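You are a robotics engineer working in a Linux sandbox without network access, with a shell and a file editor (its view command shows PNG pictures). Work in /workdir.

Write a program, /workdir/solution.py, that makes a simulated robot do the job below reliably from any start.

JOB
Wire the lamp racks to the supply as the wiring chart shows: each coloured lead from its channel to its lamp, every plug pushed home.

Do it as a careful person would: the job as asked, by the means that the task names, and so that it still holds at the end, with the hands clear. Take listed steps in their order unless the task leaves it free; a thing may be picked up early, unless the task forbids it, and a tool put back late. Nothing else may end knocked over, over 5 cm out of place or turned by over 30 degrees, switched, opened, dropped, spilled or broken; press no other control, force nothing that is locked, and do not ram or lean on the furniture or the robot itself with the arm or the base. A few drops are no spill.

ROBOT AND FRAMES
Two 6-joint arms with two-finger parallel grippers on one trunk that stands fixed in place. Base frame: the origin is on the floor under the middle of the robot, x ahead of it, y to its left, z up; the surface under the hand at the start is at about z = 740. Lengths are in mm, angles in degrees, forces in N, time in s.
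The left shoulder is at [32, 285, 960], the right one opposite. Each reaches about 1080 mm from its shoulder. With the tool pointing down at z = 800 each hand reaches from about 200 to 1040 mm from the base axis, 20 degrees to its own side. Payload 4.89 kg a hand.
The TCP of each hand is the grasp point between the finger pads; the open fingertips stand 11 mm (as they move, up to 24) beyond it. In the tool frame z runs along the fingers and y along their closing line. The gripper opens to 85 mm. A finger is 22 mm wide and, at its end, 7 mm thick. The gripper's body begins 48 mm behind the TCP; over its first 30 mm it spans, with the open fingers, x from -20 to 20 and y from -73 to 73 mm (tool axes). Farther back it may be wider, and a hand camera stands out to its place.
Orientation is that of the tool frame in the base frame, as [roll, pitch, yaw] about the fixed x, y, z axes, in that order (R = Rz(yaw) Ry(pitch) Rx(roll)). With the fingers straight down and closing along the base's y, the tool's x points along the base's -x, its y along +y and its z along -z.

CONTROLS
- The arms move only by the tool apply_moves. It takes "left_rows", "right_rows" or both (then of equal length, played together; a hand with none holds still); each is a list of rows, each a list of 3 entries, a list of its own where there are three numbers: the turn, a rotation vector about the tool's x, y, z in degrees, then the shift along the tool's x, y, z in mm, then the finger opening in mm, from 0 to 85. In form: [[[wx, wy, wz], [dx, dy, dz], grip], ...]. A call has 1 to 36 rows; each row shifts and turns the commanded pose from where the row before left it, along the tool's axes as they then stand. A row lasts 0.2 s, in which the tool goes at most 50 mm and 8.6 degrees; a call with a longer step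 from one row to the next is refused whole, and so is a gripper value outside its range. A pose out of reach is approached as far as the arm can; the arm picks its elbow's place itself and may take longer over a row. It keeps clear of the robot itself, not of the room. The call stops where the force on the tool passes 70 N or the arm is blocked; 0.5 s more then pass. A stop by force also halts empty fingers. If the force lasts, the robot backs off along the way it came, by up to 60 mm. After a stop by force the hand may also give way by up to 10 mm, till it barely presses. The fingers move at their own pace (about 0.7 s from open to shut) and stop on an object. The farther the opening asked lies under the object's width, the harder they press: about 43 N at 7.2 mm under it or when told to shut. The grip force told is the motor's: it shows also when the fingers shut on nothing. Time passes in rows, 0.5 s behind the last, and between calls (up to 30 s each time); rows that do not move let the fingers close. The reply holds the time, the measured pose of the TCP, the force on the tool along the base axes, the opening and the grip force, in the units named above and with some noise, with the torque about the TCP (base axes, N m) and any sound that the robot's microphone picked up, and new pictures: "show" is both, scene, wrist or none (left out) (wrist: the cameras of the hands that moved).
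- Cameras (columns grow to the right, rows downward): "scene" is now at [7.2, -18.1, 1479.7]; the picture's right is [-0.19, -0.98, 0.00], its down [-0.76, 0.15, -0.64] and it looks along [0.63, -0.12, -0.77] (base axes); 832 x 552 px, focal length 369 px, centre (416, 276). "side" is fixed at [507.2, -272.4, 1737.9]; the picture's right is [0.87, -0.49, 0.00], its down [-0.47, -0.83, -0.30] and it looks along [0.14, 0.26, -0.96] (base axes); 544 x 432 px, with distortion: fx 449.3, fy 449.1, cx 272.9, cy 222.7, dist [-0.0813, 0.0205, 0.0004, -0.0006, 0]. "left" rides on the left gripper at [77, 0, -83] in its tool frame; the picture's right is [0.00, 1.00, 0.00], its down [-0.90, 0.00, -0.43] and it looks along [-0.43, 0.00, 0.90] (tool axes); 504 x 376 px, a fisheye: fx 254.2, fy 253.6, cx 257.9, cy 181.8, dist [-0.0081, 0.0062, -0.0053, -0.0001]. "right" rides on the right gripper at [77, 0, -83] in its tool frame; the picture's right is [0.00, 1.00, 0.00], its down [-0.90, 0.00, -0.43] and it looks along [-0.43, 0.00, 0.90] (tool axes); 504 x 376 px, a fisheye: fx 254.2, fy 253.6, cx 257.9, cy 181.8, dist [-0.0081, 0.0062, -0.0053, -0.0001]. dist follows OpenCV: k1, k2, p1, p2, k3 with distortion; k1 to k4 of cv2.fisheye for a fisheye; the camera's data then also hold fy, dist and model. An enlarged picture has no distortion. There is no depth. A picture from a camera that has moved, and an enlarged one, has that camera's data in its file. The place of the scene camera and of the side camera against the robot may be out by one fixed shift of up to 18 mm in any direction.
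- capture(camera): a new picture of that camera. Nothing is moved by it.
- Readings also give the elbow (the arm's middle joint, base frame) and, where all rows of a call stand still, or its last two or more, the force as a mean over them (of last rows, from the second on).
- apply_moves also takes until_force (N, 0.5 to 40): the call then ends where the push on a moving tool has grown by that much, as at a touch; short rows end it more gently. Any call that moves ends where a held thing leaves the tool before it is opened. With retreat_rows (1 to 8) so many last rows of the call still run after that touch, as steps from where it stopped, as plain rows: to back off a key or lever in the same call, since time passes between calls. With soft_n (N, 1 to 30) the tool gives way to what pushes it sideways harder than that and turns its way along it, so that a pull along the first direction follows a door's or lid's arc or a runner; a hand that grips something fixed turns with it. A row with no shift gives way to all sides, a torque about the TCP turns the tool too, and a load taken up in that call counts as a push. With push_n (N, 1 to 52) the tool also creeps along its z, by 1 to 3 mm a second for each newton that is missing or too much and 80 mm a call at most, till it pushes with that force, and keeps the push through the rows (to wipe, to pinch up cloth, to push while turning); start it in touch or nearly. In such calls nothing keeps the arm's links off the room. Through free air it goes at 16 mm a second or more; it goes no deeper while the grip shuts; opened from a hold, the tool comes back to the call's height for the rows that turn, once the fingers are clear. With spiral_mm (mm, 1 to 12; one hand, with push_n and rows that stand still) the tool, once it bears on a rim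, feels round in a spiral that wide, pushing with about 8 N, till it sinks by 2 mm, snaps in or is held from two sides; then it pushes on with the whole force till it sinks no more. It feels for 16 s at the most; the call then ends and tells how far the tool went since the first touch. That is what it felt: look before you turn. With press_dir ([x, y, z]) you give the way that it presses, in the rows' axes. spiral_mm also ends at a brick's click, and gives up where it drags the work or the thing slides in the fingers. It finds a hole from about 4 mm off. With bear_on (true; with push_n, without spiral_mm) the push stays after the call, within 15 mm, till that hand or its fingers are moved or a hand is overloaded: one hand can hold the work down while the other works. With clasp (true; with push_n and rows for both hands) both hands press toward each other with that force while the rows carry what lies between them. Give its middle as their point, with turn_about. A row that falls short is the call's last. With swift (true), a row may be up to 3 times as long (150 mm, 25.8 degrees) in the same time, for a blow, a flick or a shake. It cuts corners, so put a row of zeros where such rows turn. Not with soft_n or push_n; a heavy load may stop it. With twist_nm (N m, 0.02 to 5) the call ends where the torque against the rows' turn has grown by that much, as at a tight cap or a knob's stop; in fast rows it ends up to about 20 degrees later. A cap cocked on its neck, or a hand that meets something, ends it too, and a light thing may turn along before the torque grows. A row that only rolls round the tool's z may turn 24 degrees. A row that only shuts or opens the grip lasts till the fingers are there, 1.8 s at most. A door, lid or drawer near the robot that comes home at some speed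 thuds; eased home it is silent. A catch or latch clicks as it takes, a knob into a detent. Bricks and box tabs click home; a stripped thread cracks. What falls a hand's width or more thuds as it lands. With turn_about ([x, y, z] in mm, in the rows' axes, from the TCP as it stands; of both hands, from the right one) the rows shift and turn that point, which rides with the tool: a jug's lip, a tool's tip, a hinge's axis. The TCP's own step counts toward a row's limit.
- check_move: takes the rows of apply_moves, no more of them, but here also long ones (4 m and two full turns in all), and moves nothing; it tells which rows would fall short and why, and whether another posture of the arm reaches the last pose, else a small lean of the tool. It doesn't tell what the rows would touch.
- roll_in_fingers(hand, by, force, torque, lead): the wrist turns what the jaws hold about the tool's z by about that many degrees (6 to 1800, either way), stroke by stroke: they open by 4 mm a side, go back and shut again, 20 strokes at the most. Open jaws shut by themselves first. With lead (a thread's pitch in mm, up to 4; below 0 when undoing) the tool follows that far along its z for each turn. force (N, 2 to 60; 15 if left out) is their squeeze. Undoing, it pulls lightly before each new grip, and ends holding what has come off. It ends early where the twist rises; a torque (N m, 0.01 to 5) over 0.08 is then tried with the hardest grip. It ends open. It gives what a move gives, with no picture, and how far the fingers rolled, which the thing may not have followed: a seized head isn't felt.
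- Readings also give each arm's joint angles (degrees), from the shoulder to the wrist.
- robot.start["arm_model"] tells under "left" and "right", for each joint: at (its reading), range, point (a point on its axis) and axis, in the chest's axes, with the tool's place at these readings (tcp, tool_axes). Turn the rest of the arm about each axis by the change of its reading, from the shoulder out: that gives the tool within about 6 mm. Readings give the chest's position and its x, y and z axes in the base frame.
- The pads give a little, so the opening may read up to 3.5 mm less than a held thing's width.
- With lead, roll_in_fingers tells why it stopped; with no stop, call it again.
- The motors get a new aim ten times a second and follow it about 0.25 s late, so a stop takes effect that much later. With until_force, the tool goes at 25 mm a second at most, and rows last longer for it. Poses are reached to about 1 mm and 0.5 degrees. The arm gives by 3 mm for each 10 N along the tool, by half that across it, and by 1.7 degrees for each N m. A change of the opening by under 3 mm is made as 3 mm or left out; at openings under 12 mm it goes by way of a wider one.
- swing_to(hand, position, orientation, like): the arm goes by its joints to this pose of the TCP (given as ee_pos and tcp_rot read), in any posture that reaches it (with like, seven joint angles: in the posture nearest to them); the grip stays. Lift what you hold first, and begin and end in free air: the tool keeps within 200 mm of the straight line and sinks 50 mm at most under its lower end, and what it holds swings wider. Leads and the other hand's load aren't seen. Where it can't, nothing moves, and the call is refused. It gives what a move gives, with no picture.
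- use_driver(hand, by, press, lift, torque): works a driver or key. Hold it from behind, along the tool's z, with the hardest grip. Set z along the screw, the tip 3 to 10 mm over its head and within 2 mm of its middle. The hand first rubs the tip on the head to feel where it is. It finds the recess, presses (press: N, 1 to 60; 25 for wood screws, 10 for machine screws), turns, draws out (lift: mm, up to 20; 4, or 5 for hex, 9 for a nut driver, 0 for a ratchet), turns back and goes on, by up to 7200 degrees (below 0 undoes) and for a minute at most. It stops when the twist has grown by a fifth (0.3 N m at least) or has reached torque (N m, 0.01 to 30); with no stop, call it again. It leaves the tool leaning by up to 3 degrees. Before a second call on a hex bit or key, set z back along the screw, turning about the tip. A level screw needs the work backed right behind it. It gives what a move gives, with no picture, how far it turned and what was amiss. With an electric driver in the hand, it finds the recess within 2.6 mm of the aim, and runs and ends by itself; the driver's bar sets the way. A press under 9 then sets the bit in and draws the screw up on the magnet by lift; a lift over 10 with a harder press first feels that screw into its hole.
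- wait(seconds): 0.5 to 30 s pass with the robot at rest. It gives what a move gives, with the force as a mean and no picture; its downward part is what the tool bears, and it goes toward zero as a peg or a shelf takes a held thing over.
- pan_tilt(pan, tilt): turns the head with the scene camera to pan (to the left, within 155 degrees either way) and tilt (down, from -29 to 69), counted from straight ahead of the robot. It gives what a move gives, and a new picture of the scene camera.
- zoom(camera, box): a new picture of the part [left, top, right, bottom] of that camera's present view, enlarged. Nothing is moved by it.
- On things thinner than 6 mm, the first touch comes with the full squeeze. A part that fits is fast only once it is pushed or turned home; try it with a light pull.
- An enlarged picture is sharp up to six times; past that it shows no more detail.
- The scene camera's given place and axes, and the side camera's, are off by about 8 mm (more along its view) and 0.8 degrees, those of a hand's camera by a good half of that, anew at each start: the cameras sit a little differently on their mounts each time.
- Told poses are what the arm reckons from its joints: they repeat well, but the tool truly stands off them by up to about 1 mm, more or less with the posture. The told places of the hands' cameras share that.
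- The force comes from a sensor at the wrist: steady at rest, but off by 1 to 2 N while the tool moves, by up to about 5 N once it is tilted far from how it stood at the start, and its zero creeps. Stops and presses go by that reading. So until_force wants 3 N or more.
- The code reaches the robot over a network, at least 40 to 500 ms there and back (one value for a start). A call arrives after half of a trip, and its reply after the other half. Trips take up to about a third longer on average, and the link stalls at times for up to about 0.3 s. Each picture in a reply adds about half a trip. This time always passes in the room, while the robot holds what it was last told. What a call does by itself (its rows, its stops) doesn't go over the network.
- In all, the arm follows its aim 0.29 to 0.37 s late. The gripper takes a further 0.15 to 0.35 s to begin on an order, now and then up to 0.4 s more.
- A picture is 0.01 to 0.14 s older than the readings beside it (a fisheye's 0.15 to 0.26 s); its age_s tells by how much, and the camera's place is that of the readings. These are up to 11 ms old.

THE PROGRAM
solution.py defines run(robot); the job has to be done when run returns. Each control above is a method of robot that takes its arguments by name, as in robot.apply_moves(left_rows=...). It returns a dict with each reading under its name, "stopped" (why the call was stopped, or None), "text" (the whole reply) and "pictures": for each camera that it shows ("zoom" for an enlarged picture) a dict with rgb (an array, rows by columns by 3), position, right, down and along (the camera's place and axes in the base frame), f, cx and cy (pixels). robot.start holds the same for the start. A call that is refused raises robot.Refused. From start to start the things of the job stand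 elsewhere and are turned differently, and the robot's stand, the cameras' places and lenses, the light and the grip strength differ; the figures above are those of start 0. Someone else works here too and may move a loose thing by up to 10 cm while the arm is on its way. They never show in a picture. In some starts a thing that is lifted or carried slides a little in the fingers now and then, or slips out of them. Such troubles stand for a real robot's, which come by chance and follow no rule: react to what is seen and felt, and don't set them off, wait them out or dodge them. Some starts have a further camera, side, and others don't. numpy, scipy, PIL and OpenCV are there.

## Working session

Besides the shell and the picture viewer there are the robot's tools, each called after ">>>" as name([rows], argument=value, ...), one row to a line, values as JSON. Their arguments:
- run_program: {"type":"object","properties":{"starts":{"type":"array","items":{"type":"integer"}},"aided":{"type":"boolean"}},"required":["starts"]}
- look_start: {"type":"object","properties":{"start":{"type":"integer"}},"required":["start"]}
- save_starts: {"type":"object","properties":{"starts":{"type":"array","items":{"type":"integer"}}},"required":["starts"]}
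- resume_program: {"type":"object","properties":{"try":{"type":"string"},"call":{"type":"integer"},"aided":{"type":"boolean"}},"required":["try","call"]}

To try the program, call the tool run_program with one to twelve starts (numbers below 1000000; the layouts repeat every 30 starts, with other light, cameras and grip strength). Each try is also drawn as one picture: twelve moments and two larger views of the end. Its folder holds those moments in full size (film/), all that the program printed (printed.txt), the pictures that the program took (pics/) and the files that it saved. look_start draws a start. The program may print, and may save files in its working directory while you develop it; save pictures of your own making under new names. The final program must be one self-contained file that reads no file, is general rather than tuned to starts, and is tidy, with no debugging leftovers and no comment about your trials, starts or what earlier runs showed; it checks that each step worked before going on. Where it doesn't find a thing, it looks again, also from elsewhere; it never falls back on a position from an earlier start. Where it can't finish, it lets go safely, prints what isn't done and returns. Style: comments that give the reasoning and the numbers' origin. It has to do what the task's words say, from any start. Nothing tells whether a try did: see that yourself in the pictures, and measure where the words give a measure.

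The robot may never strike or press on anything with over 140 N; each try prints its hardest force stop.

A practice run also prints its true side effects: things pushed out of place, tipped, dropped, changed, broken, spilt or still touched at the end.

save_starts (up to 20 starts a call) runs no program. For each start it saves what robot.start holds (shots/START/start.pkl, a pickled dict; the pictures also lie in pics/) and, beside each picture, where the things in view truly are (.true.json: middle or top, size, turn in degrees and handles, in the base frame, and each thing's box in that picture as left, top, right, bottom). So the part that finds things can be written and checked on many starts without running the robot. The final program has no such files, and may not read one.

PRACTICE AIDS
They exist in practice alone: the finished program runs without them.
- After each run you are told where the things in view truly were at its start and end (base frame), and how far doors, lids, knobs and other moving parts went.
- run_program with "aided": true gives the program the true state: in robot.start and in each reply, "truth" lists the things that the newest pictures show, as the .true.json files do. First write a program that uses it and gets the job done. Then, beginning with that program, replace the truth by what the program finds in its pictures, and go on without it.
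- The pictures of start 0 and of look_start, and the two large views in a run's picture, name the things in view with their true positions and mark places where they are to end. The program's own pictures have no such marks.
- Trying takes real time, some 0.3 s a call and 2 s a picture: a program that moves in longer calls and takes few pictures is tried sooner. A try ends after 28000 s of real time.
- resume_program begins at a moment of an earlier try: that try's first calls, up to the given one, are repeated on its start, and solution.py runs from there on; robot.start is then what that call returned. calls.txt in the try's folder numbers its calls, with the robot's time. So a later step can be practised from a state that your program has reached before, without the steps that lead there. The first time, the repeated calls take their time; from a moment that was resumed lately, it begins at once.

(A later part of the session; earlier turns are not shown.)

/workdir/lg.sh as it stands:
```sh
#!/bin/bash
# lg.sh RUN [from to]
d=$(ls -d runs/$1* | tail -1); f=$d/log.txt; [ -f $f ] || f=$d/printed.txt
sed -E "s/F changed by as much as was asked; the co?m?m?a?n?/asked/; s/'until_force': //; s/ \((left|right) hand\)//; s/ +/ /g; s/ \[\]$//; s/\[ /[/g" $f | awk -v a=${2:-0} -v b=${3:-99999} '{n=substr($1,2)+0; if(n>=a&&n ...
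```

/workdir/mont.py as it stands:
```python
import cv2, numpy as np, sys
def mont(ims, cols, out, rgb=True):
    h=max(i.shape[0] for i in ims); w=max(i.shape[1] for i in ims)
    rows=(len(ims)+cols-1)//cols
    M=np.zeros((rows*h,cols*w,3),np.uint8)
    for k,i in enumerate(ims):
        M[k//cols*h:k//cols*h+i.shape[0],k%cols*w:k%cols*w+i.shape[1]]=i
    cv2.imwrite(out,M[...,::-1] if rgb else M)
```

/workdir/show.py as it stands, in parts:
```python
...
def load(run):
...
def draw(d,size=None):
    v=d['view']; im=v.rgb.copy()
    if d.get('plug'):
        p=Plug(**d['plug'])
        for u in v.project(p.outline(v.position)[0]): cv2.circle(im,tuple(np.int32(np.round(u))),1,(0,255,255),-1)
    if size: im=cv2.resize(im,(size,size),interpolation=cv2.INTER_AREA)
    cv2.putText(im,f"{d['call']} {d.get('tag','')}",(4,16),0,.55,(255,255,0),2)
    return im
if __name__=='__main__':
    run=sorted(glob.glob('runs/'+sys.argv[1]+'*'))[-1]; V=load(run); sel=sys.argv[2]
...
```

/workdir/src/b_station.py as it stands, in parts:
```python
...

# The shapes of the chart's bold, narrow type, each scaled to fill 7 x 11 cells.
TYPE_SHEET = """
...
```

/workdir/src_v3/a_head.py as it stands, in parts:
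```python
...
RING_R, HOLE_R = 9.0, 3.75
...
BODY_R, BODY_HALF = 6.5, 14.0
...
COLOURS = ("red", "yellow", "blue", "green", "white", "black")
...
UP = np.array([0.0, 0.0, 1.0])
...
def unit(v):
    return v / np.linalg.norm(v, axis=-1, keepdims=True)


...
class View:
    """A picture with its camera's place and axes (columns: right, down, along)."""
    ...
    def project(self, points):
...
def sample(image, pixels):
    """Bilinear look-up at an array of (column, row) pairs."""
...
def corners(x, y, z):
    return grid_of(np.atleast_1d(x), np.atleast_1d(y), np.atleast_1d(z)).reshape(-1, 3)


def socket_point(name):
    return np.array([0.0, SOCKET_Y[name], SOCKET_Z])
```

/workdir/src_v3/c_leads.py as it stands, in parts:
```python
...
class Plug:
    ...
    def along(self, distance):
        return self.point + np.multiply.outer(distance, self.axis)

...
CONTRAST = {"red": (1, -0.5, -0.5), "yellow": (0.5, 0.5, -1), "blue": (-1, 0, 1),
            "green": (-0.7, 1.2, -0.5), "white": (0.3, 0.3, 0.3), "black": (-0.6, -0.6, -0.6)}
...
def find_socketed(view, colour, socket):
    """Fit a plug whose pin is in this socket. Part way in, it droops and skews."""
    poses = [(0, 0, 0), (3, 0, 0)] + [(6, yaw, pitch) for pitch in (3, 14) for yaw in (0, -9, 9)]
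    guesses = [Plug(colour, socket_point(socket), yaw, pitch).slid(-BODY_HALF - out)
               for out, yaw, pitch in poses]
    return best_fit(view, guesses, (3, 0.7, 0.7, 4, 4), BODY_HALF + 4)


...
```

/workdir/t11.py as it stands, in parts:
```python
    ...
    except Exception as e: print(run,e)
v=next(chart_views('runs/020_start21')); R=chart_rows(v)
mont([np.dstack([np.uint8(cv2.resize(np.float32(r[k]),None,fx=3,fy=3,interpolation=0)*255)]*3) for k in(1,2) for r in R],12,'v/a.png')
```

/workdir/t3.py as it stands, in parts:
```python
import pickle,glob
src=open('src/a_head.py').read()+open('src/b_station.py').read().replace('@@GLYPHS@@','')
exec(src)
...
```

View /workdir/v/a.png

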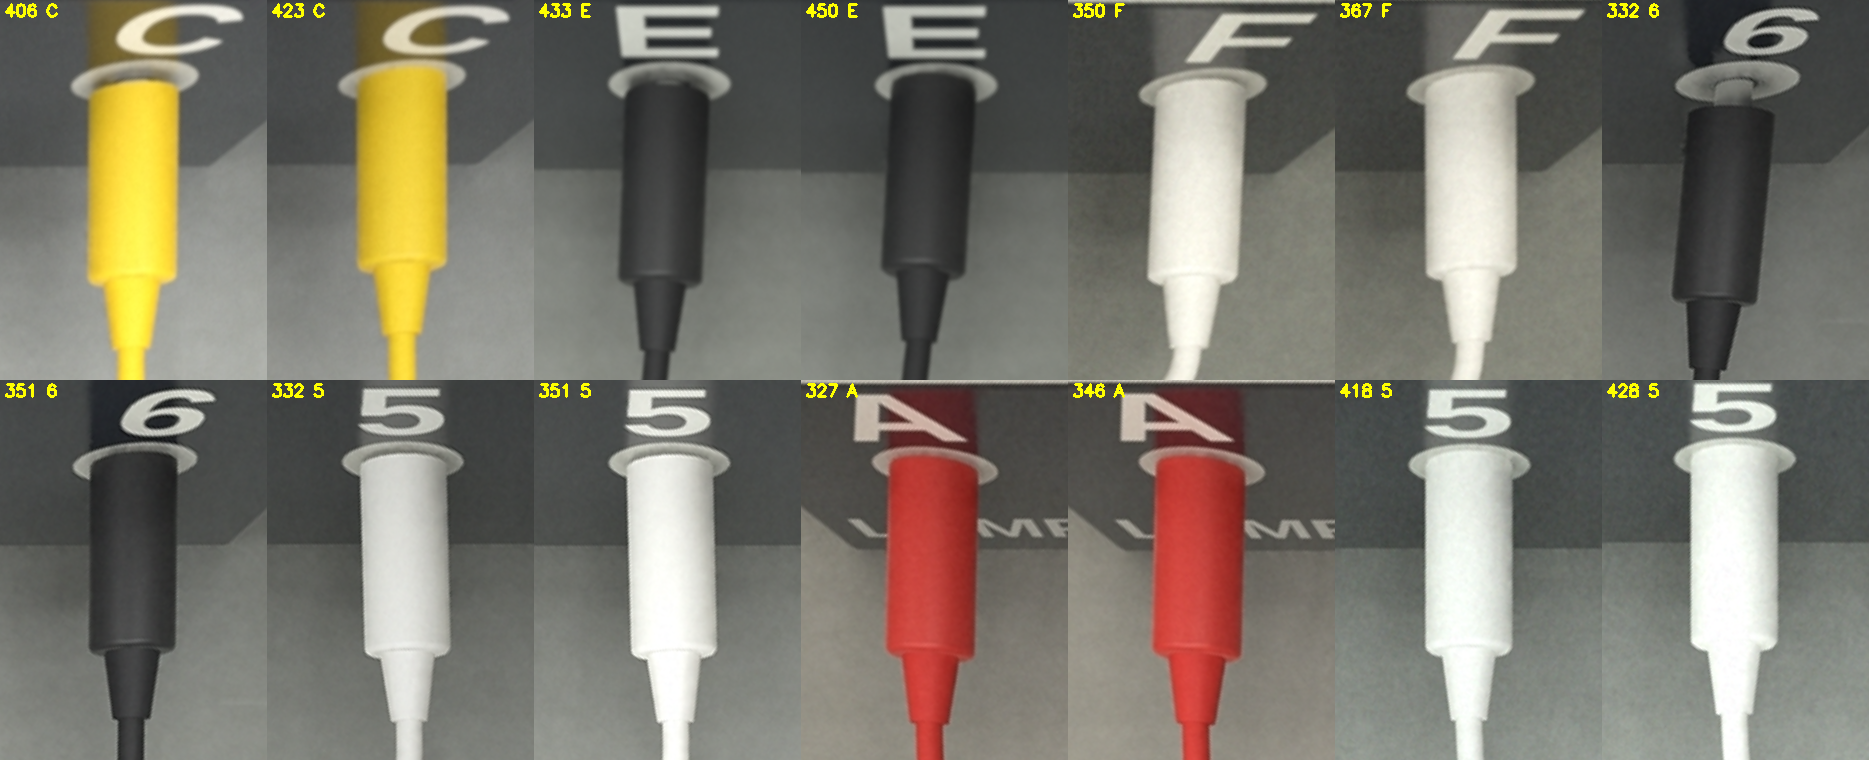

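```bash
cd /workdir && cat > t12.py <<'E'
from show import *
np.set_printoptions(precision=1,suppress=True,linewidth=200)
def ring_shift(view, socket):
    grey = cv2.cvtColor(view.rgb, cv2.COLOR_RGB2GRAY).astype(np.float32)
    angles = np.radians(np.arange(-20, 201, 10))
    spokes = np.stack([0 * angles, np.cos(angles), np.sin(angles)], -1)
    shifts = corners(np.arange(-2.5, 2.51, 0.1), np.arange(-2.4, 2.41, 0.2), 0)
    inner, outer = (sample(grey, view.project(socket_point(socket) + shifts[:, None] + r * spokes))
                    for r in (RING_R - 0.7, RING_R + 0.7))
    d=(inner-outer).mean(1)
    return shifts[np.argmax(d)], d.max()
COL=dict(zip('1A2C3B4D5F6E',np.repeat(COLOURS,2)))
if __name__=='__main__':
  R=[]
  for run in sorted(glob.glob('runs/018*')+glob.glob('runs/019*')+glob.glob('runs/020*')):
    if run in('runs/019_start10','runs/020_start21'): continue
    V=[d for d in load(run) if d.get('tag')=='check']
    for rnd in range(0,len(V),4):
      out=[]
      for d,g in zip(V[rnd:rnd+4],("ABC","123","456","DEF")):
        for s in g:
            v=d['view']; sh,q=ring_shift(v,s); v2=View(v.picture,v.position-sh,v.axes)
            p=find_socketed(v2,COL[s],s); gap=-p.along(BODY_HALF)[0]
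            out.append(f'{s}{gap:+.1f}'+('' if p.score>.93 else '?')); R.append((run,d['call'],s,gap,p.score,sh,q,p.yaw,p.pitch))
      print(run[5:].ljust(12),*[o.ljust(6) for o in out])
  pickle.dump(R,open('gaps.pkl','wb'))
  print('contrast',np.percentile([r[6] for r in R],[0,5,50]),'shift',np.abs([r[5] for r in R]).max(0))
E
python3 t12.py
```

```text
018_start1   A-0.3  B-0.4  C-0.5  1-0.4  2-0.2  3-0.5  4-0.4  5+0.0  6-0.4  D-0.0  E+0.0  F-1.1?
018_start2   A-0.3  B-0.4  C-0.3  1-0.5  2-0.2  3-0.3  4-0.3  5-1.5? 6-0.4  D-0.4  E-0.3  F+0.3 
018_start4   A-0.4  B-0.4  C-0.5  1-0.4  2-0.2  3-0.4  4-0.2  5-0.1  6-0.3  D-0.3? E-0.1  F+0.2 
019_start13  A-0.3  B-0.3  C-0.3  1-0.4  2-0.5  3-0.4  4-0.4  5+0.2  6-0.2  D-0.0  E-0.4  F+0.1 
019_start16  A-0.3  B-0.3  C-0.1  1-0.2  2-0.0  3-0.3  4-0.5  5+0.3  6-0.2  D-0.5  E-0.3  F-1.1?
019_start17  A-0.4  B-0.5  C-0.4  1-0.4  2-0.5  3-0.3  4-0.4  5+0.4  6-0.4  D-0.3  E-0.5  F-0.9?
019_start26  A-0.3  B-0.3  C-0.3  1-0.4  2-0.4  3-0.3  4-0.6  5-1.5? 6-0.5  D-0.2  E-0.3  F+0.1 
019_start28  A-0.3  B-0.4  C-0.2  1-0.3  2-0.3  3-0.3  4-0.5  5-1.7? 6-0.1  D-0.3  E-0.3  F-0.0 
020_start10  A-0.3  B+0.2  C-0.4  1-0.2  2-0.1  3+0.0  4-0.4  5-1.3? 6-0.3  D-0.4  E-0.3  F-0.9 
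020_start11  A-0.4  B-0.4  C-0.5  1-0.3  2-0.3  3-0.3  4-0.3  5+0.2  6-0.4  D-0.4? E-0.4  F+0.3 
020_start12  A-0.4  B-0.3  C-0.3  1-0.2  2+0.1  3-0.2  4-0.4  5+0.6  6-0.2  D-0.3  E-0.4  F+0.3 
020_start12  A-0.4  B-0.2  C-0.3  1-0.2  2+0.1  3-0.2  4-0.5  5+0.4  6-0.3  D-0.3  E-0.3  F-1.2?
020_start14  A-0.2  B-0.3  C+1.5  1-0.4  2-0.4  3-0.3  4-0.3  5-1.3? 6-0.4  D-0.4  E-0.1  F+0.0 
020_start14  A-0.2  B-0.4  C-0.4  1-0.2  2-0.2  3-0.3  4-0.4  5-1.2? 6-0.4  D-0.3  E-0.2  F-0.0 
020_start18  A-0.4  B+0.1  C-0.4  1-0.5  2-0.1  3-0.3  4-0.4  5+0.3  6+0.1  D-0.4  E+1.4  F+0.5 
020_start18  A-0.3  B+0.1  C-0.4  1-0.4  2-0.1  3-0.2  4-0.5  5+0.3  6+0.1  D-0.3  E-0.2  F+0.6 
020_start23  A-0.0  B-0.4  C-0.3  1-0.3  2-0.4  3-0.4  4+0.1  5+0.4  6+4.3  D-0.4  E-0.2  F+0.3 
020_start23  A+0.0  B-0.4  C-0.4  1-0.3  2-0.4  3-0.4  4+0.2  5+0.4  6-0.2  D-0.4  E-0.2  F+0.2 
020_start25  A-0.4  B+0.1  C-0.4  1-0.3  2-0.3  3+0.1  4-0.5  5+0.3  6+0.2  D-0.4  E-0.2  F+0.3 
020_start27  A-0.3  B-0.4  C+0.2  1-0.3  2-0.3  3-0.3  4-0.3  5-1.3? 6-0.2  D-0.4  E-0.3  F-0.2 
020_start5   A-0.3  B-0.4  C-0.4  1-0.3  2-0.3  3+0.0  4-0.5  5+0.3  6-0.5  D-0.2  E-0.3  F+0.3 
020_start6   A-0.3  B+0.0  C-0.3  1-0.5  2-0.0  3-0.5  4-0.5  5-1.2  6-0.4  D-0.3  E-0.4  F-1.2?
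020_start9   A+0.1  B-0.3  C-0.4  1-0.0? 2-0.5  3-0.3  4-0.4  5-1.2? 6-0.3  D-0.4  E-0.4  F+0.0 
020_start9   A+0.3  B-0.3  C-0.4  1-0.3  2-0.4  3-0.3  4-0.3  5+0.1  6-0.3  D-0.4  E-0.5  F+0.1 
contrast [52.8 69.6 86.5] shift [1.4 0.8 0. ]
```

```bash
cd /workdir && python3 - <<'E'
s=open('src/b_station.py').read()
new='''def ring_offset(view, socket):
    """How far a socket's ring seems to lie off its place, by the rim that shows round a plug."""
    grey = cv2.cvtColor(view.rgb, cv2.COLOR_RGB2GRAY).astype(np.float32)
    angles = np.radians(np.arange(-20, 201, 10))
    spokes = np.stack([0 * angles, np.cos(angles), np.sin(angles)], -1)
    offsets = corners(np.arange(-2.5, 2.51, 0.1), np.arange(-2.4, 2.41, 0.2), 0)
    inner, outer = (sample(grey, view.project(socket_point(socket) + offsets[:, None] + r * spokes))
                    for r in (RING_R - 0.7, RING_R + 0.7))
    return offsets[np.argmax((inner - outer).mean(1))]


# The shapes of the chart's'''
s=s.replace("# The shapes of the chart's",new,1)
open('src/b_station.py','w').write(s)
s=open('src/c_leads.py').read()
s=s.replace("poses = [(0, 0, 0), (3, 0, 0)] + [","poses = [(1.5, 0, 0), (4, 0, 0)] + [")
open('src/c_leads.py','w').write(s)
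E
python3 t12.py
```

```text
018_start1   A-0.4  B-0.4  C-0.5  1-0.3  2-0.2  3-0.4  4-0.4  5-0.0  6-0.4  D-0.1  E+0.0  F+0.1 
018_start2   A-0.3  B-0.4  C-0.3  1-0.4  2-0.2  3-0.2  4-0.3  5-1.4? 6-0.4  D-0.4  E-0.3  F+0.4 
018_start4   A-0.4  B-0.4  C-0.5  1-0.3  2-0.2  3-0.4  4-0.2  5-0.0  6-0.2  D-0.3? E+0.0  F+0.2 
019_start13  A-0.3  B-0.2  C-0.3  1-0.4  2-0.4  3-0.3  4-0.4  5+0.1  6-0.2  D+0.0  E-0.3  F+0.1 
019_start16  A-0.3  B-0.4  C-0.1  1-0.1  2-0.0  3-0.3  4-0.5  5+0.2  6-0.2  D-0.5  E-0.4  F+0.2 
019_start17  A-0.4  B-0.4  C-0.4  1-0.3  2-0.5  3-0.3  4-0.4  5+0.4  6-0.4  D-0.4  E-0.4  F-0.9?
019_start26  A-0.3  B-0.3  C-0.3  1-0.3  2-0.4  3-0.3  4-0.5  5-0.1  6-0.4  D-0.2  E-0.2  F+0.0 
019_start28  A-0.3  B-0.4  C-0.2  1-0.3  2-0.3  3-0.3  4-0.4  5-0.4  6-0.0  D-0.3  E-0.3  F+0.1 
020_start10  A-0.3  B+0.2  C-0.3  1-0.2  2-0.1  3+0.0  4-0.3  5-1.2? 6-0.3  D-0.4  E-0.3  F-0.9?
020_start11  A-0.4  B-0.4  C-0.5  1-0.3  2-0.3  3-0.2  4-0.3  5+0.3  6-0.4  D-0.4? E-0.4  F+0.3 
020_start12  A-0.3  B-0.3  C-0.3  1-0.2  2+0.2  3-0.2  4-0.4  5+0.6  6-0.2  D-0.3  E-0.4  F+0.4 
020_start12  A-0.3  B-0.2  C-0.3  1-0.2  2+0.2  3-0.2  4-0.5  5+0.4  6-0.3  D-0.3  E-0.3  F+0.1 
020_start14  A-0.1  B-0.3  C+1.5  1-0.3  2-0.4  3-0.2  4-0.3  5-1.2? 6-0.4  D-0.4  E-0.2  F-0.0 
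020_start14  A-0.2  B-0.4  C-0.4  1-0.3  2-0.3  3-0.3  4-0.4  5-1.2? 6-0.3  D-0.3  E-0.1  F-0.0 
020_start18  A-0.3  B+0.1  C-0.4  1-0.4  2-0.1  3-0.3  4-0.4  5+0.3  6+0.2  D-0.4  E+0.2  F+0.5 
020_start18  A-0.3  B+0.1  C-0.4  1-0.4  2-0.1  3-0.2  4-0.5  5+0.3  6+0.2  D-0.3  E-0.2  F+0.6 
020_start23  A-0.0  B-0.4  C-0.3  1-0.4  2-0.4  3-0.4  4+0.1  5+0.5  6+4.4  D-0.4  E-0.2  F+0.3 
020_start23  A+0.0  B-0.3  C-0.3  1-0.3  2-0.4  3-0.3  4+0.2  5+0.4  6-0.2  D-0.4  E-0.2  F+0.3 
020_start25  A-0.4  B+0.2  C-0.4  1-0.2  2-0.3  3+0.1  4-0.5  5+0.3  6+0.2  D-0.5  E-0.2  F+0.2 
020_start27  A-0.3  B-0.3  C+0.2  1-0.2  2-0.3  3-0.3  4-0.3  5-1.2? 6-0.1  D-0.4  E-0.3  F+0.1 
020_start5   A-0.3  B-0.4  C-0.4  1-0.3  2-0.3  3+0.0  4-0.5  5+0.3  6-0.4  D-0.2  E-0.3  F+0.3 
020_start6   A-0.3  B+0.0  C-0.2  1-0.4  2+0.1  3-0.4  4-0.5  5-1.2? 6-0.4  D-0.3  E-0.3  F-1.1?
020_start9   A+0.2  B-0.3  C-0.4  1+1.5? 2-0.5  3-0.3  4-0.3  5+0.2  6-0.3  D-0.3  E-0.4  F-0.9?
020_start9   A+0.3  B-0.3  C-0.3  1-0.3  2-0.4  3-0.3  4-0.2  5+0.2  6-0.3  D-0.4  E-0.4  F+0.4 
contrast [52.8 69.6 86.5] shift [1.4 0.8 0. ]
```

```bash
cd /workdir && ./lg.sh 020_start14 215 400 | grep -v "option" | grep -v "240. \].*{5}$" | awk '{n=substr($1,2)+0; if(n<228||n>=276) print}' | cut -c1-150 | head -80; python3 show.py 020_start14 close 215 400
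```

```text
[215|482s] ===== red A
[217|484s] close [-44.3 190.7 6.5] 5.69 [0.61, 0.5]
[217|484s] grips [(147, 12, 0), (150, 22, -15), (152, 22, -35), (152, 12, -15)] tows [40, 40, 42] tries 0
[217|484s] tow [-78.1 187.3 2. ] 5.69 0 15.0 120.0 by [-53.6 45. 0. ] -0.0
[221|493s] touch 1.06 lean 0 run_in 0.0 cost 40.0
[224|497s] move l [-81.9 192.8 26.1] aim [-132.2 232.7 27.6] F [3.6 -0.3 0.8] op 2.8 ASTRAY {7.0} st 4: asked
[224|497s] towed 2.8
[276|616s] ===== red A
[278|618s] close [-32.4 202.7 6.5] 10.49 [0.82, 0.5]
[278|618s] grips [] tows [44, 45, 45] tries 1
[278|618s] tow [-65.8 196.5 2. ] 10.49 22 27.0 126.0 by [-70. 0. 0.] -0.0
[282|627s] touch 0.55 lean 22 run_in 0.0 cost 52.0
[285|631s] move l [-77. 194.9 27.2] aim [-145.7 194.7 29.8] F [3. -1. 2.1] op 2.8 ASTRAY {7.0} st 3: asked
[285|631s] towed 2.8
[291|646s] ===== red A
[293|648s] close [-33.8 204.4 6.5] 9.72 [0.66, 0.42]
[293|648s] grips [] tows [43, 45, 45] tries 2
[293|648s] tow [-67.3 198.7 2. ] 0.0 22 18.77 120.0 by [-25. 43.3 0. ] -0.0
[297|657s] touch 0.75 lean 22 run_in 0.0 cost 49.51
[300|661s] move l [-78. 204.2 28.8] aim [-102.4 242.4 29.7] F [3.2 -1.3 2.2] op 2.8 ASTRAY {7.0} st 4: asked
[300|661s] towed 2.8
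[306|676s] ===== red A
[308|678s] close [-32.2 206. 6.5] 8.77 [0.74, 0.39]
[308|678s] grips [] tows [44, 45, 47] tries 3
[308|678s] tow [-65.8 200.8 2. ] 0.0 22 30.39 123.0 by [-47. 17.1 0. ] -0.0
[312|687s] touch 0.05 lean 22 run_in 0.0 cost 53.73
[315|691s] move l [-77.6 201.5 27.1] aim [-122.6 217.5 29.6] F [3. -0.8 1.5] op 2.8 ASTRAY {7.0} st 3: asked
[315|691s] towed 2.8
[321|706s] ===== red A
[323|708s] close [-30.9 203.5 6.5] 8.1 [0.58, 0.37]
[323|708s] grips [] tows [43, 45, 46] tries 4
[323|708s] tow [-74.5 198.2 2. ] 0.0 22 18.13 129.0 by [-47. -17.1 0. ] -0.0
[327|717s] touch 0.75 lean 22 run_in 0.0 cost 55.73
[330|721s] move l [-86.6 197. 28.5] aim [-131.6 181.1 29.8] F [2.9 -0.6 1.7] op 2.8 ASTRAY {7.0} st 3: asked
[330|721s] towed 2.8
[336|736s] ===== red A
[338|738s] close
[338|738s] grips [] tows [44, 44, 47] tries 5
[338|738s] tow [-74.7 194.7 2. ] 0.0 0 30.09 131.0 by [-23. 19.3 0. ] -0.0
[342|747s] touch 0.36 lean 0 run_in 0.0 cost 53.3
[345|751s] move l [-76.3 197.8 25. ] aim [-97.5 213.8 27.3] F [3.2 0.2 1.3] op 2.8 ASTRAY {7.0} st 3: asked
[345|751s] towed 2.8
[351|766s] ===== red A
[353|768s] close [-31.1 199.7 6.5] 7.44 [0.53, 0.76]
[353|768s] grips [] tows [45, 45, 45] tries 6
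[353|768s] tow [-64.8 195.3 2. ] 7.44 0 15.0 136.0 by [-70. 0. 0.] -0.0
[357|777s] touch 0.86 lean 0 run_in 0.0 cost 44.8
[360|784s] towed 5.6
[364|796s] ===== red A
[366|799s] close [-99.1 220.8 6.5] 40.49 [0.76, 0.55]
[366|799s] grips [(125, 12, 0), (132, 12, 15), (133, 12, 25), (135, 12, -15)] tows [78, 85, 88] tries 0
[366|799s] tow [-132.6 192.2 2. ] 40.49 0 15.0 0.0 by [-30. 0. 0.] -0.0
[370|807s] touch 2.96 lean 0 run_in 0.0 cost 78.0
[370|807s] towed 15.2
[374|821s] ===== red A
[376|823s] close [-99.1 220.9 6.5] 41.66 [0.82, 0.58]
[376|823s] grips [(124, 12, 0), (131, 12, 15), (131, 12, 25), (133, 12, 35)] tows [69, 76, 94] tries 1
[376|823s] tow [-117. 205. 2.] 41.66 0 27.0 86.0 by [-23. 19.3 0. ] -0.0
[380|832s] touch 0.46 lean 0 run_in 0.0 cost 69.4
[383|838s] towed 7.1
[387|851s] ===== red A
[389|854s] close [-118.6 245.1 6.5] 51.5 [1.0, 0.68]
[389|854s] grips [(0, 12, 0), (6, 12, -15), (6, 12, 15), (10, 12, -25)] tows [0, 4, 4] tries 0
[393|863s] touch 0.88 lean 12 run_in 0 cost 0.0
[395|864s] down [-118.4 245. 6.8] 51.63 0.02 1.0
[396|866s] grip 12.7 38.1
[400|876s] before [-3.6 0. 20.7] moved [0. 0.1 0.1] 0.42 -1.1 0.79 hole [0. -0.1 -0.5] 0.93
runs/020_start14 12
```

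View /workdir/v/a.png

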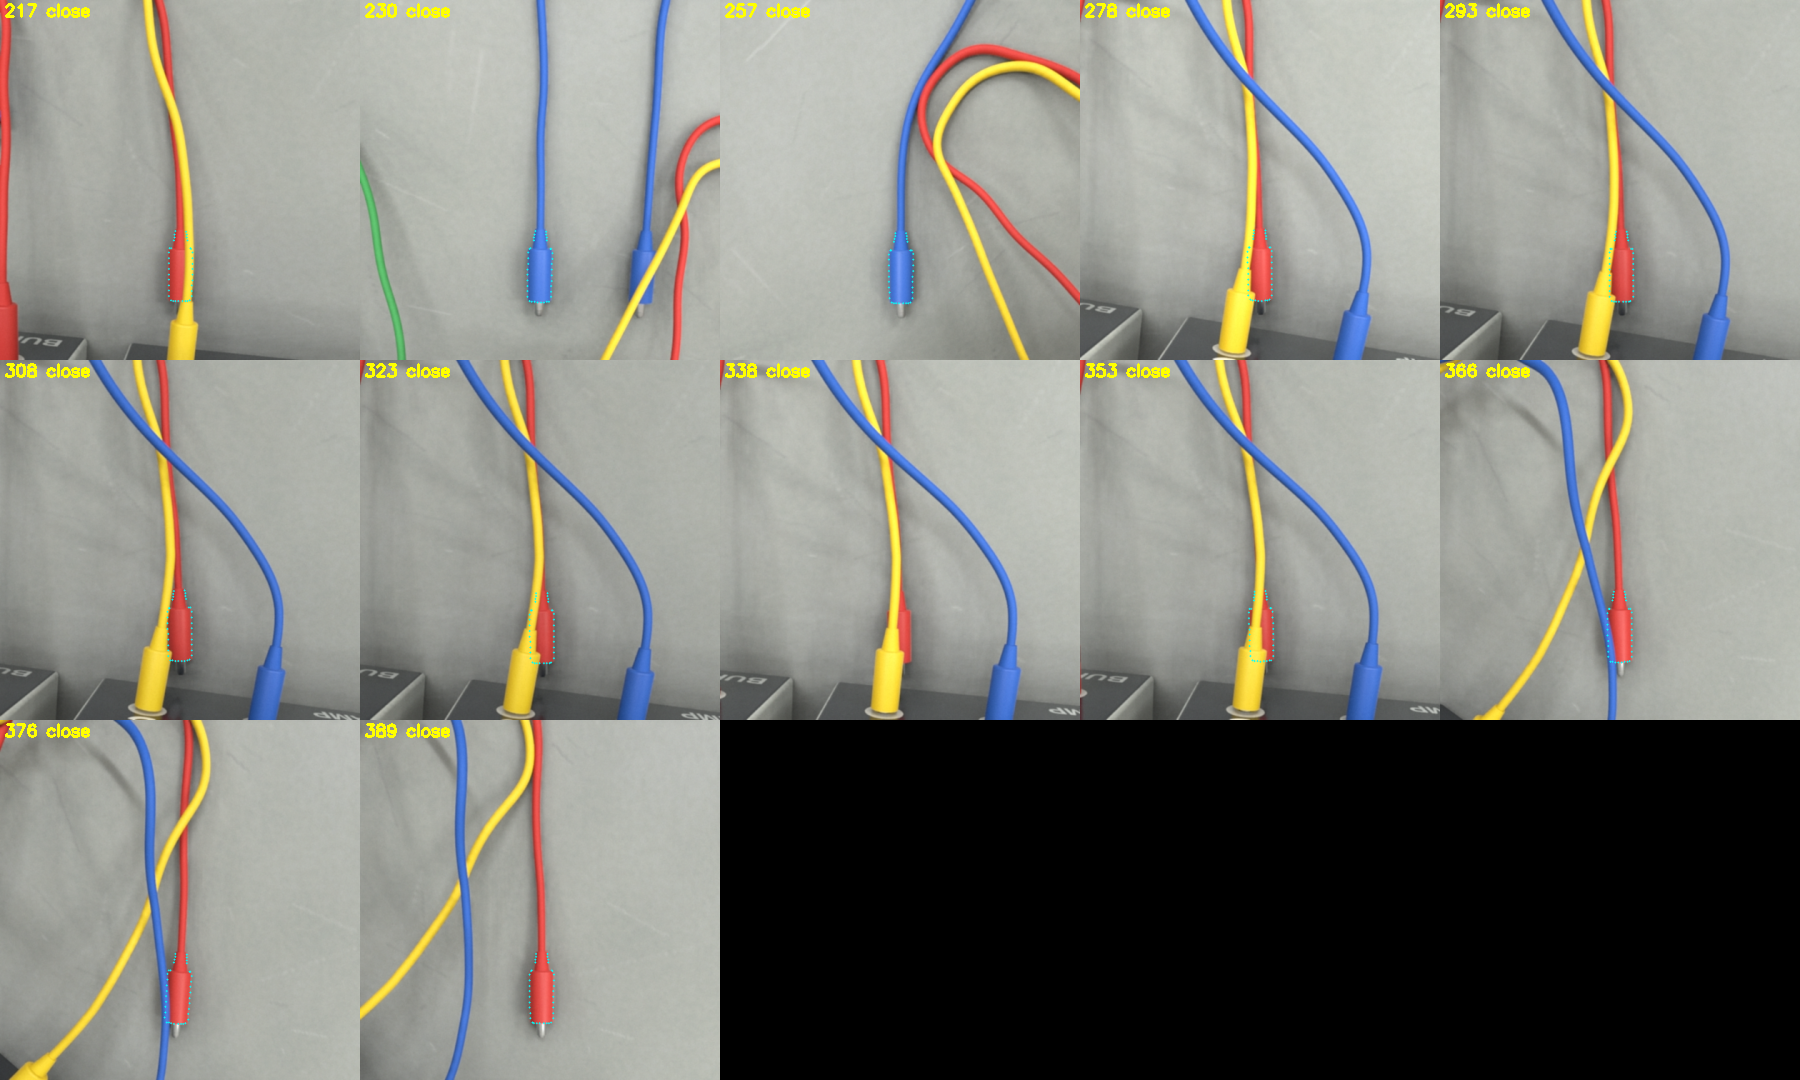

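```bash
cd /workdir && cat > t13.py <<'E'
from t12 import *
def shoulder_gap(view, plug):
    layer = view.rgb.astype(np.float32) @ np.float32(CONTRAST[plug.colour])
    side = unit(np.cross(UP, plug.axis))
    slides = np.arange(-3, 3.01, 0.05)
    # rear rim, where it stands against the table on either side of the boot
    rim = np.array([np.sign(y)*abs(y) * side - np.sqrt(BODY_R**2 - y*y) * UP for y in (-5.7,-5.2,5.2,5.7)])
    inner, outer = (sample(layer, view.project(plug.along(slides - BODY_HALF + d)[:, None] + rim)) for d in (0.7, -0.7))
    drop=(inner-outer).mean(1)
    return -plug.along(BODY_HALF + slides[np.argmax(drop)])[0], drop.max()
Q=[]
for run in sorted(glob.glob('runs/018*')+glob.glob('runs/019*')+glob.glob('runs/020*')):
    if run in('runs/019_start10','runs/020_start21'): continue
    V=[d for d in load(run) if d.get('tag')=='check']
    for rnd in range(0,len(V),4):
      out=[]
      for d,g in zip(V[rnd:rnd+4],("ABC","123","456","DEF")):
        for s in g:
            v=d['view']; v2=View(v.picture,v.position-ring_offset(v,s),v.axes)
            p=find_socketed(v2,COL[s],s); gap=-p.along(BODY_HALF)[0]; g2,q=shoulder_gap(v2,p); Q.append(q)
            out.append(f'{s}{gap:+.1f}/{g2:+.1f}')
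      print(run[5:].replace('start','').ljust(6),*out)
print(np.percentile(Q,[0,5,50]))
E
python3 t13.py
```

```text
018_1  A-0.4/-0.5 B-0.4/-0.8 C-0.5/-0.8 1-0.3/-0.6 2-0.2/-0.5 3-0.4/-0.7 4-0.4/-0.6 5-0.0/-0.3 6-0.4/-0.8 D-0.1/-0.1 E+0.0/-0.2 F+0.1/-0.4
018_2  A-0.3/-0.5 B-0.4/-0.8 C-0.3/-0.5 1-0.4/-0.7 2-0.2/-0.4 3-0.2/-0.3 4-0.3/-0.5 5-1.4/-1.0 6-0.4/-1.0 D-0.4/-0.4 E-0.3/-0.8 F+0.4/-0.2
018_4  A-0.4/-0.6 B-0.4/-0.8 C-0.5/-0.7 1-0.3/-0.6 2-0.2/-0.5 3-0.4/-0.8 4-0.2/-0.5 5-0.0/-0.6 6-0.2/-0.8 D-0.3/-0.5 E+0.0/-0.3 F+0.2/-0.5
019_13 A-0.3/-0.4 B-0.2/-0.6 C-0.3/-0.4 1-0.4/-0.8 2-0.4/-0.9 3-0.3/-0.7 4-0.4/-0.6 5+0.1/-0.2 6-0.2/-0.5 D+0.0/-0.0 E-0.3/-0.9 F+0.1/-0.1
019_16 A-0.3/-0.4 B-0.4/-0.6 C-0.1/-0.4 1-0.1/-0.4 2-0.0/-0.3 3-0.3/-0.5 4-0.5/-0.9 5+0.2/-0.3 6-0.2/-0.7 D-0.5/-0.7 E-0.4/-0.9 F+0.2/-0.3
019_17 A-0.4/-0.6 B-0.4/-0.8 C-0.4/-0.7 1-0.3/-0.7 2-0.5/-1.0 3-0.3/-0.6 4-0.4/-0.8 5+0.4/+0.1 6-0.4/-0.9 D-0.4/-0.6 E-0.4/-0.9 F-0.9/-0.2
019_26 A-0.3/-0.5 B-0.3/-0.7 C-0.3/-0.5 1-0.3/-0.8 2-0.4/-0.8 3-0.3/-0.6 4-0.5/-0.8 5-0.1/-0.5 6-0.4/-0.7 D-0.2/-0.4 E-0.2/-0.7 F+0.0/-0.3
019_28 A-0.3/-0.5 B-0.4/-0.7 C-0.2/-0.4 1-0.3/-0.5 2-0.3/-0.5 3-0.3/-0.5 4-0.4/-0.8 5-0.4/-0.8 6-0.0/-0.5 D-0.3/-0.4 E-0.3/-0.9 F+0.1/-0.6
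020_10 A-0.3/-0.4 B+0.2/-0.1 C-0.3/-0.4 1-0.2/-0.5 2-0.1/-0.4 3+0.0/-0.3 4-0.3/-0.7 5-1.2/-0.4 6-0.3/-0.7 D-0.4/-0.7 E-0.3/-0.7 F-0.9/-0.4
020_11 A-0.4/-0.6 B-0.4/-0.8 C-0.5/-0.7 1-0.3/-0.6 2-0.3/-0.5 3-0.2/-0.6 4-0.3/-0.7 5+0.3/-0.3 6-0.4/-0.6 D-0.4/-0.6 E-0.4/-1.0 F+0.3/-0.0
020_12 A-0.3/-0.5 B-0.3/-0.7 C-0.3/-0.7 1-0.2/-0.5 2+0.2/-0.2 3-0.2/-0.4 4-0.4/-0.7 5+0.6/+0.1 6-0.2/-0.5 D-0.3/-0.6 E-0.4/-0.9 F+0.4/-0.1
020_12 A-0.3/-0.6 B-0.2/-0.6 C-0.3/-0.6 1-0.2/-0.5 2+0.2/-0.2 3-0.2/-0.5 4-0.5/-0.7 5+0.4/-0.1 6-0.3/-0.8 D-0.3/-0.5 E-0.3/-0.7 F+0.1/-0.5
020_14 A-0.1/-0.4 B-0.3/-0.6 C+1.5/+1.2 1-0.3/-0.6 2-0.4/-0.7 3-0.2/-0.4 4-0.3/-0.6 5-1.2/-0.7 6-0.4/-0.5 D-0.4/-0.6 E-0.2/-0.6 F-0.0/-0.5
020_14 A-0.2/-0.5 B-0.4/-0.7 C-0.4/-0.7 1-0.3/-0.6 2-0.3/-0.6 3-0.3/-0.6 4-0.4/-0.7 5-1.2/-0.5 6-0.3/-0.8 D-0.3/-0.5 E-0.1/-0.5 F-0.0/-0.4
020_18 A-0.3/-0.6 B+0.1/-0.2 C-0.4/-0.6 1-0.4/-0.7 2-0.1/-0.5 3-0.3/-0.6 4-0.4/-0.6 5+0.3/+0.1 6+0.2/+0.1 D-0.4/-0.6 E+0.2/+1.4 F+0.5/+0.3
020_18 A-0.3/-0.4 B+0.1/-0.3 C-0.4/-0.7 1-0.4/-0.8 2-0.1/-0.5 3-0.2/-0.6 4-0.5/-0.8 5+0.3/-0.1 6+0.2/-0.0 D-0.3/-0.5 E-0.2/-0.4 F+0.6/+0.4
020_23 A-0.0/-0.2 B-0.4/-0.8 C-0.3/-0.7 1-0.4/-0.6 2-0.4/-0.7 3-0.4/-0.7 4+0.1/+0.1 5+0.5/-0.2 6+4.4/+4.2 D-0.4/-0.7 E-0.2/-0.7 F+0.3/-0.2
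020_23 A+0.0/-0.2 B-0.3/-0.7 C-0.3/-0.6 1-0.3/-0.6 2-0.4/-0.7 3-0.3/-0.6 4+0.2/+0.2 5+0.4/-0.1 6-0.2/-0.8 D-0.4/-0.6 E-0.2/-0.7 F+0.3/-0.1
020_25 A-0.4/-0.6 B+0.2/-0.2 C-0.4/-0.7 1-0.2/-0.5 2-0.3/-0.6 3+0.1/-0.3 4-0.5/-0.7 5+0.3/-0.4 6+0.2/-0.2 D-0.5/-0.6 E-0.2/-0.8 F+0.2/-0.3
020_27 A-0.3/-0.4 B-0.3/-0.8 C+0.2/-0.1 1-0.2/-0.4 2-0.3/-0.6 3-0.3/-0.6 4-0.3/-0.5 5-1.2/-0.5 6-0.1/-0.6 D-0.4/-0.6 E-0.3/-0.8 F+0.1/-0.2
020_5  A-0.3/-0.5 B-0.4/-0.8 C-0.4/-0.7 1-0.3/-0.5 2-0.3/-0.7 3+0.0/-0.2 4-0.5/-0.7 5+0.3/-0.1 6-0.4/-0.9 D-0.2/-0.3 E-0.3/-0.8 F+0.3/+0.1
020_6  A-0.3/-0.6 B+0.0/-0.4 C-0.2/-0.4 1-0.4/-0.8 2+0.1/-0.3 3-0.4/-0.9 4-0.5/-0.7 5-1.2/-0.7 6-0.4/-0.8 D-0.3/-0.5 E-0.3/-0.8 F-1.1/-0.4
020_9  A+0.2/-0.0 B-0.3/-0.7 C-0.4/-0.7 1+1.5/+2.5 2-0.5/-0.8 3-0.3/-0.6 4-0.3/-0.5 5+0.2/-0.2 6-0.3/-0.5 D-0.3/-0.5 E-0.4/-0.8 F-0.9/-0.2
020_9  A+0.3/+0.2 B-0.3/-0.7 C-0.3/-0.5 1-0.3/-0.7 2-0.4/-0.7 3-0.3/-0.6 4-0.2/-0.5 5+0.2/-0.2 6-0.3/-0.4 D-0.4/-0.6 E-0.4/-1.0 F+0.4/-0.3
[ 1.1 35.  74. ]
```

```bash
cd /workdir && for a in "12 157 178" "18 189 210" "23 204 225" "25 113 134" "25 177 198"; do set -- $a; ./lg.sh 020_start$1 $2 $3 | grep -v "option" | grep -v "240. \].*{5}$" | grep -E "close|touch|move" | cut -c1-130; echo; done; python3 - <<'E'
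from show import *
ims=[]
for r,lo,hi in((12,150,178),(18,184,210),(23,200,225),(25,108,134),(25,172,198)):
    V=[d for d in load(f'runs/020_start{r}') if lo<=d['call']<=hi+3 and d.get('tag') in('over','close')]
    c=[i for i,d in enumerate(V) if d['tag']=='close'][0]; h=V[c]['hand']
    a=[d for d in V[:c] if d['hand']==h][-1]; b=[d for d in V[c+1:] if d['hand']==h and d['tag']=='over'][0]
    ims.append((draw(a,370),draw(b,370)))
mont([i[k] for k in(0,1) for i in ims],5,'v/a.png')
E
```

```text
[159|361s] close [-110.2 -147.1 6.4] -24.36 [1.0, 0.68]
[163|370s] touch 0.47 lean 12 run_in 15 cost 10.4
[169|384s] move r [-80.5 -29.8 94.5] aim [-80. -22. 96.2] F [2.3 -5.8 -0.3] op 12.9 ASTRAY {7.0} st 26: asked
[170|386s] move r [-89.1 -31. 95.9] aim [-100. -29.8 94.5] F [5.1 -6.6 -1.7] op 12.9 ASTRAY {7.0} st 4: asked
[171|388s] move r [-88.9 -30. 61.8] aim [-89.1 -31. 36.5] F [4.6 -5.6 1. ] op 12.9 ASTRAY {5} st 9: asked
[174|402s] move r [-405.3 -495.1 281.3] aim [-402.2 -497.7 279.6] F [0.4 -0.2 0.7] op 19.5 ASTRAY {}

[191|460s] close [-125.5 -175. 6.4] 14.64 [1.0, 0.68]
[195|470s] touch 0.5 lean 12 run_in 15 cost 7.0
[201|487s] move r [-81.3 -28.4 93.6] aim [-80. -22. 95.4] F [2.3 -4.8 -1.6] op 12.8 ASTRAY {7.0} st 33: asked
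[202|489s] move r [-89.4 -29.9 94.8] aim [-100. -28.4 93.6] F [5.8 -5.7 -1.9] op 12.8 ASTRAY {7.0} st 4: asked
[203|491s] move r [-88.2 -29.7 62.9] aim [-89.4 -29.9 36.5] F [3.2 -3.4 -0.1] op 12.8 ASTRAY {5} st 9: asked

[206|532s] close [-97.3 -131.8 6.5] -16.96 [0.84, 0.63]
[210|542s] touch 0.52 lean 12 run_in 35 cost 21.1
[216|558s] move r [-80.2 -28.8 95. ] aim [-80. -22. 95.9] F [3.5 -3.9 -1.2] op 12.8 ASTRAY {7.0} st 22: asked
[217|560s] move r [-88. -30.6 94.7] aim [-100. -28.8 95. ] F [5.8 -5.5 -2. ] op 12.8 ASTRAY {7.0} st 4: asked
[218|563s] move r [-87.5 -29.5 62.8] aim [-88. -30.6 36.5] F [4.7 -4.9 0.2] op 12.8 ASTRAY {5} st 10: asked

[116|259s] close [-100. 195.4 6.5] -7.34 [0.84, 0.68]
[120|268s] touch 1.17 lean 12 run_in 15 cost 13.8
[126|282s] move l [-82. 293.8 96.9] aim [-80. 305. 96.5] F [1.7 -3.7 -1.1] op 12.7 ASTRAY {7.0} st 23: asked
[127|283s] move l [-90.6 292.8 96.9] aim [-100. 293.8 96.9] F [4.5 -6.3 -2.5] op 12.7 ASTRAY {7.0} st 4: asked
[128|286s] move l [-89.6 293.7 61.5] aim [-90.6 292.8 36.5] F [4. -5.2 1. ] op 12.7 ASTRAY {5} st 11: asked

[179|412s] close [-137.9 -160.8 6.5] -13.69 [0.92, 0.55]
[183|421s] touch 0.4 lean 12 run_in 15 cost 15.6
[189|436s] move r [-88.1 -41. 95.3] aim [-80. -22. 95.9] F [2.8 -3.8 -0.5] op 12.7 ASTRAY {7.0} st 30: asked
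[190|437s] move r [-96. -42.7 95.8] aim [-100. -41. 95.3] F [5.4 -5.5 -1.2] op 12.7 ASTRAY {7.0} st 3: asked
[191|440s] move r [-94.2 -42.4 59.8] aim [-96. -42.7 36.5] F [2.2 -2.8 1.3] op 12.7 ASTRAY {5} st 10: asked
```

View /workdir/v/a.png

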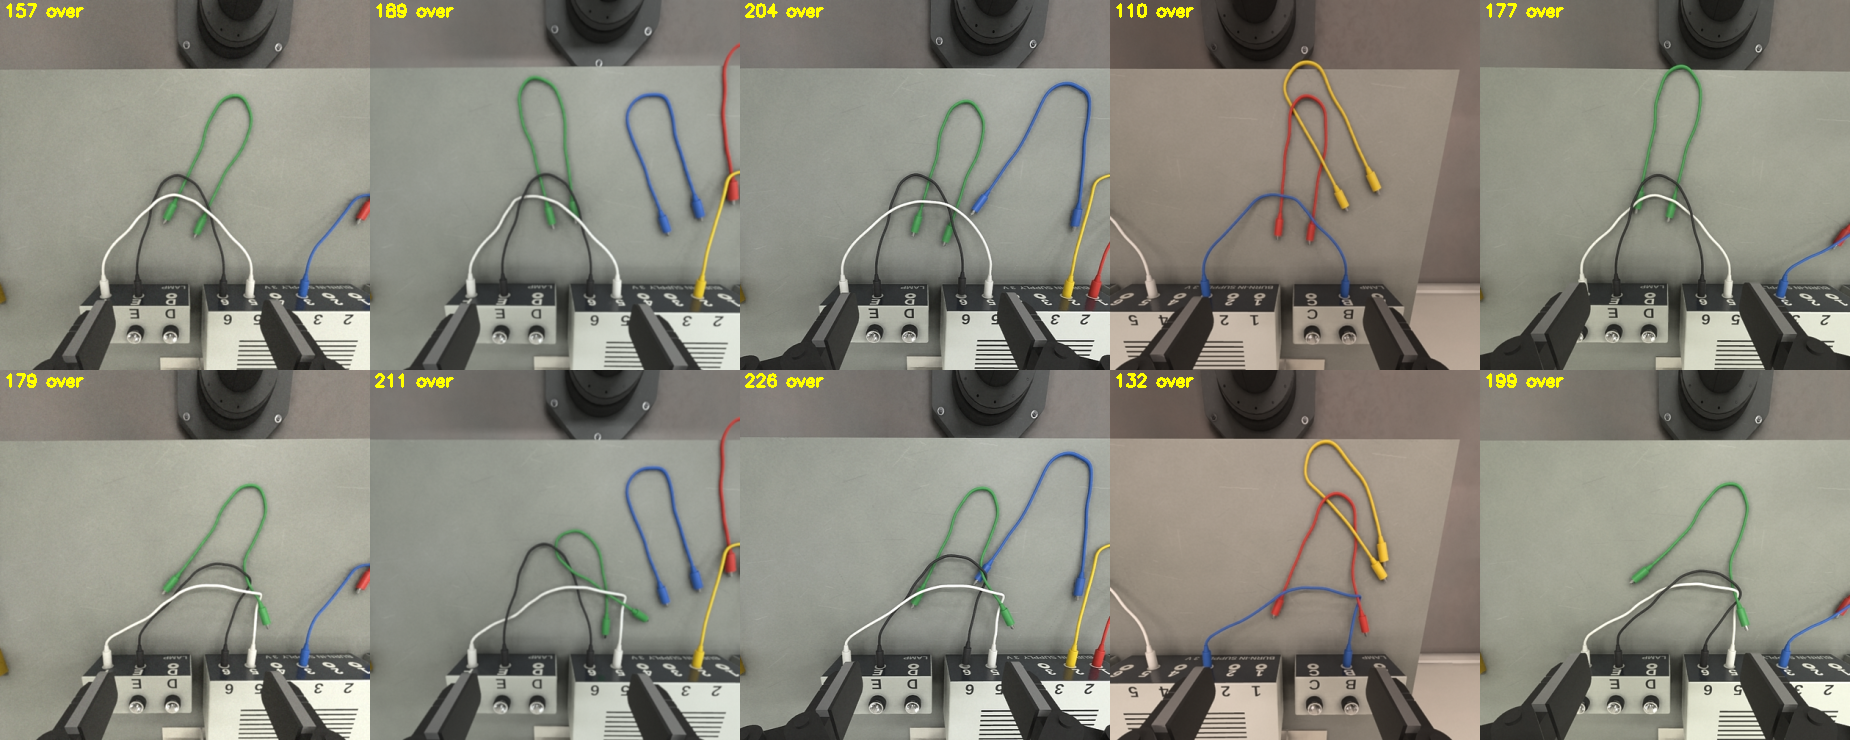

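```bash
cd /workdir
cat > t14.py <<'E'
import json,glob,numpy as np,itertools,pickle,re
SY={"A":305,"B":250,"C":195,"1":110,"2":66,"3":22,"4":-22,"5":-66,"6":-110,"D":-195,"E":-250,"F":-305}
CH=dict(red="A1",yellow="C2",blue="B3",green="4D",white="5F",black="6E")
def inside(c,p,grow=0):
    a,b=(SY[s] for s in CH[c]); half=(a-b)/2; D=232-.34*(a-b)
    return (max(-p[0],0)/(D+grow))**2.5+(abs(p[1]-(a+b)/2)/(half+grow))**2<1
def sev(c,s):
    a,b=(SY[k] for k in CH[c]); return max(SY[s]-a,b-SY[s],0)
for run in sorted(glob.glob('runs/019*')+glob.glob('runs/020*')+glob.glob('runs/018*')):
    if run in('runs/019_start10','runs/020_start21'): continue
    L=open(run+'/log.txt').read().split('=====')
    P={(m[0],m[1]):(float(m[2]),float(m[3])) for m in re.findall(r'option (\w+) (\w) \[ *(-?[\d.]+) +(-?[\d.]+)',L[0])}
    if len(P)<12: print(run,len(P)); continue
    order=[]
    for l in L[1:]:
        c=l.split()[0]
        if c not in order: order.append(c)
    def cost(o): return [(a[:3],b[:3]+s,sev(a,s)) for i,a in enumerate(o) for b in o[i+1:] for s in CH[b] if inside(a,P[b,s]) and sev(a,s)]
    tot=lambda o:sum(x[2] for x in cost(o))
    best=min(itertools.permutations(CH),key=tot)
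    print(run[5:],'used',tot(order),[f'{a}>{b}' for a,b,_ in cost(order)],'| best',tot(best),[f'{a}>{b}' for a,b,_ in cost(best)])
E
python3 t14.py
```

```text
018_start1 used 253 ['bla>gre4', 'gre>whiF', 'yel>bluB'] | best 44 ['whi>gre4']
018_start2 used 110 ['yel>bluB', 'blu>redA'] | best 44 ['red>yel2']
018_start4 used 297 ['red>yel2', 'yel>bluB', 'bla>gre4', 'gre>whiF'] | best 88 ['red>yel2', 'whi>gre4']
019_start13 used 132 ['whi>gre4', 'bla>gre4'] | best 44 ['whi>gre4']
019_start16 used 143 ['bla>gre4', 'yel>bluB'] | best 44 ['red>yel2']
019_start17 used 99 ['blu>redA', 'red>yel2'] | best 44 ['red>yel2']
019_start26 used 154 ['whi>gre4', 'yel>redA'] | best 88 ['red>yel2', 'whi>gre4']
019_start28 used 99 ['blu>redA', 'whi>gre4'] | best 44 ['whi>gre4']
020_start10 used 220 ['yel>bluB', 'gre>whiF', 'blu>redA'] | best 44 ['whi>gre4']
020_start11 used 0 [] | best 0 []
020_start12 used 132 ['bla>gre4', 'whi>gre4'] | best 44 ['whi>gre4']
020_start14 used 275 ['yel>redA', 'yel>bluB', 'gre>whiF'] | best 88 ['red>yel2', 'whi>gre4']
020_start18 used 0 [] | best 0 []
020_start23 used 187 ['bla>gre4', 'yel>bluB', 'whi>gre4'] | best 0 []
020_start25 used 231 ['blu>redA', 'whi>gre4', 'red>yel2', 'bla>gre4'] | best 88 ['red>yel2', 'whi>gre4']
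020_start27 used 297 ['bla>gre4', 'yel>redA', 'whi>gre4', 'blu>redA'] | best 44 ['red>yel2']
020_start5 used 55 ['yel>bluB'] | best 44 ['red>yel2']
020_start6 used 165 ['blu>redA', 'yel>redA'] | best 44 ['red>yel2']
runs/020_start9 11
```

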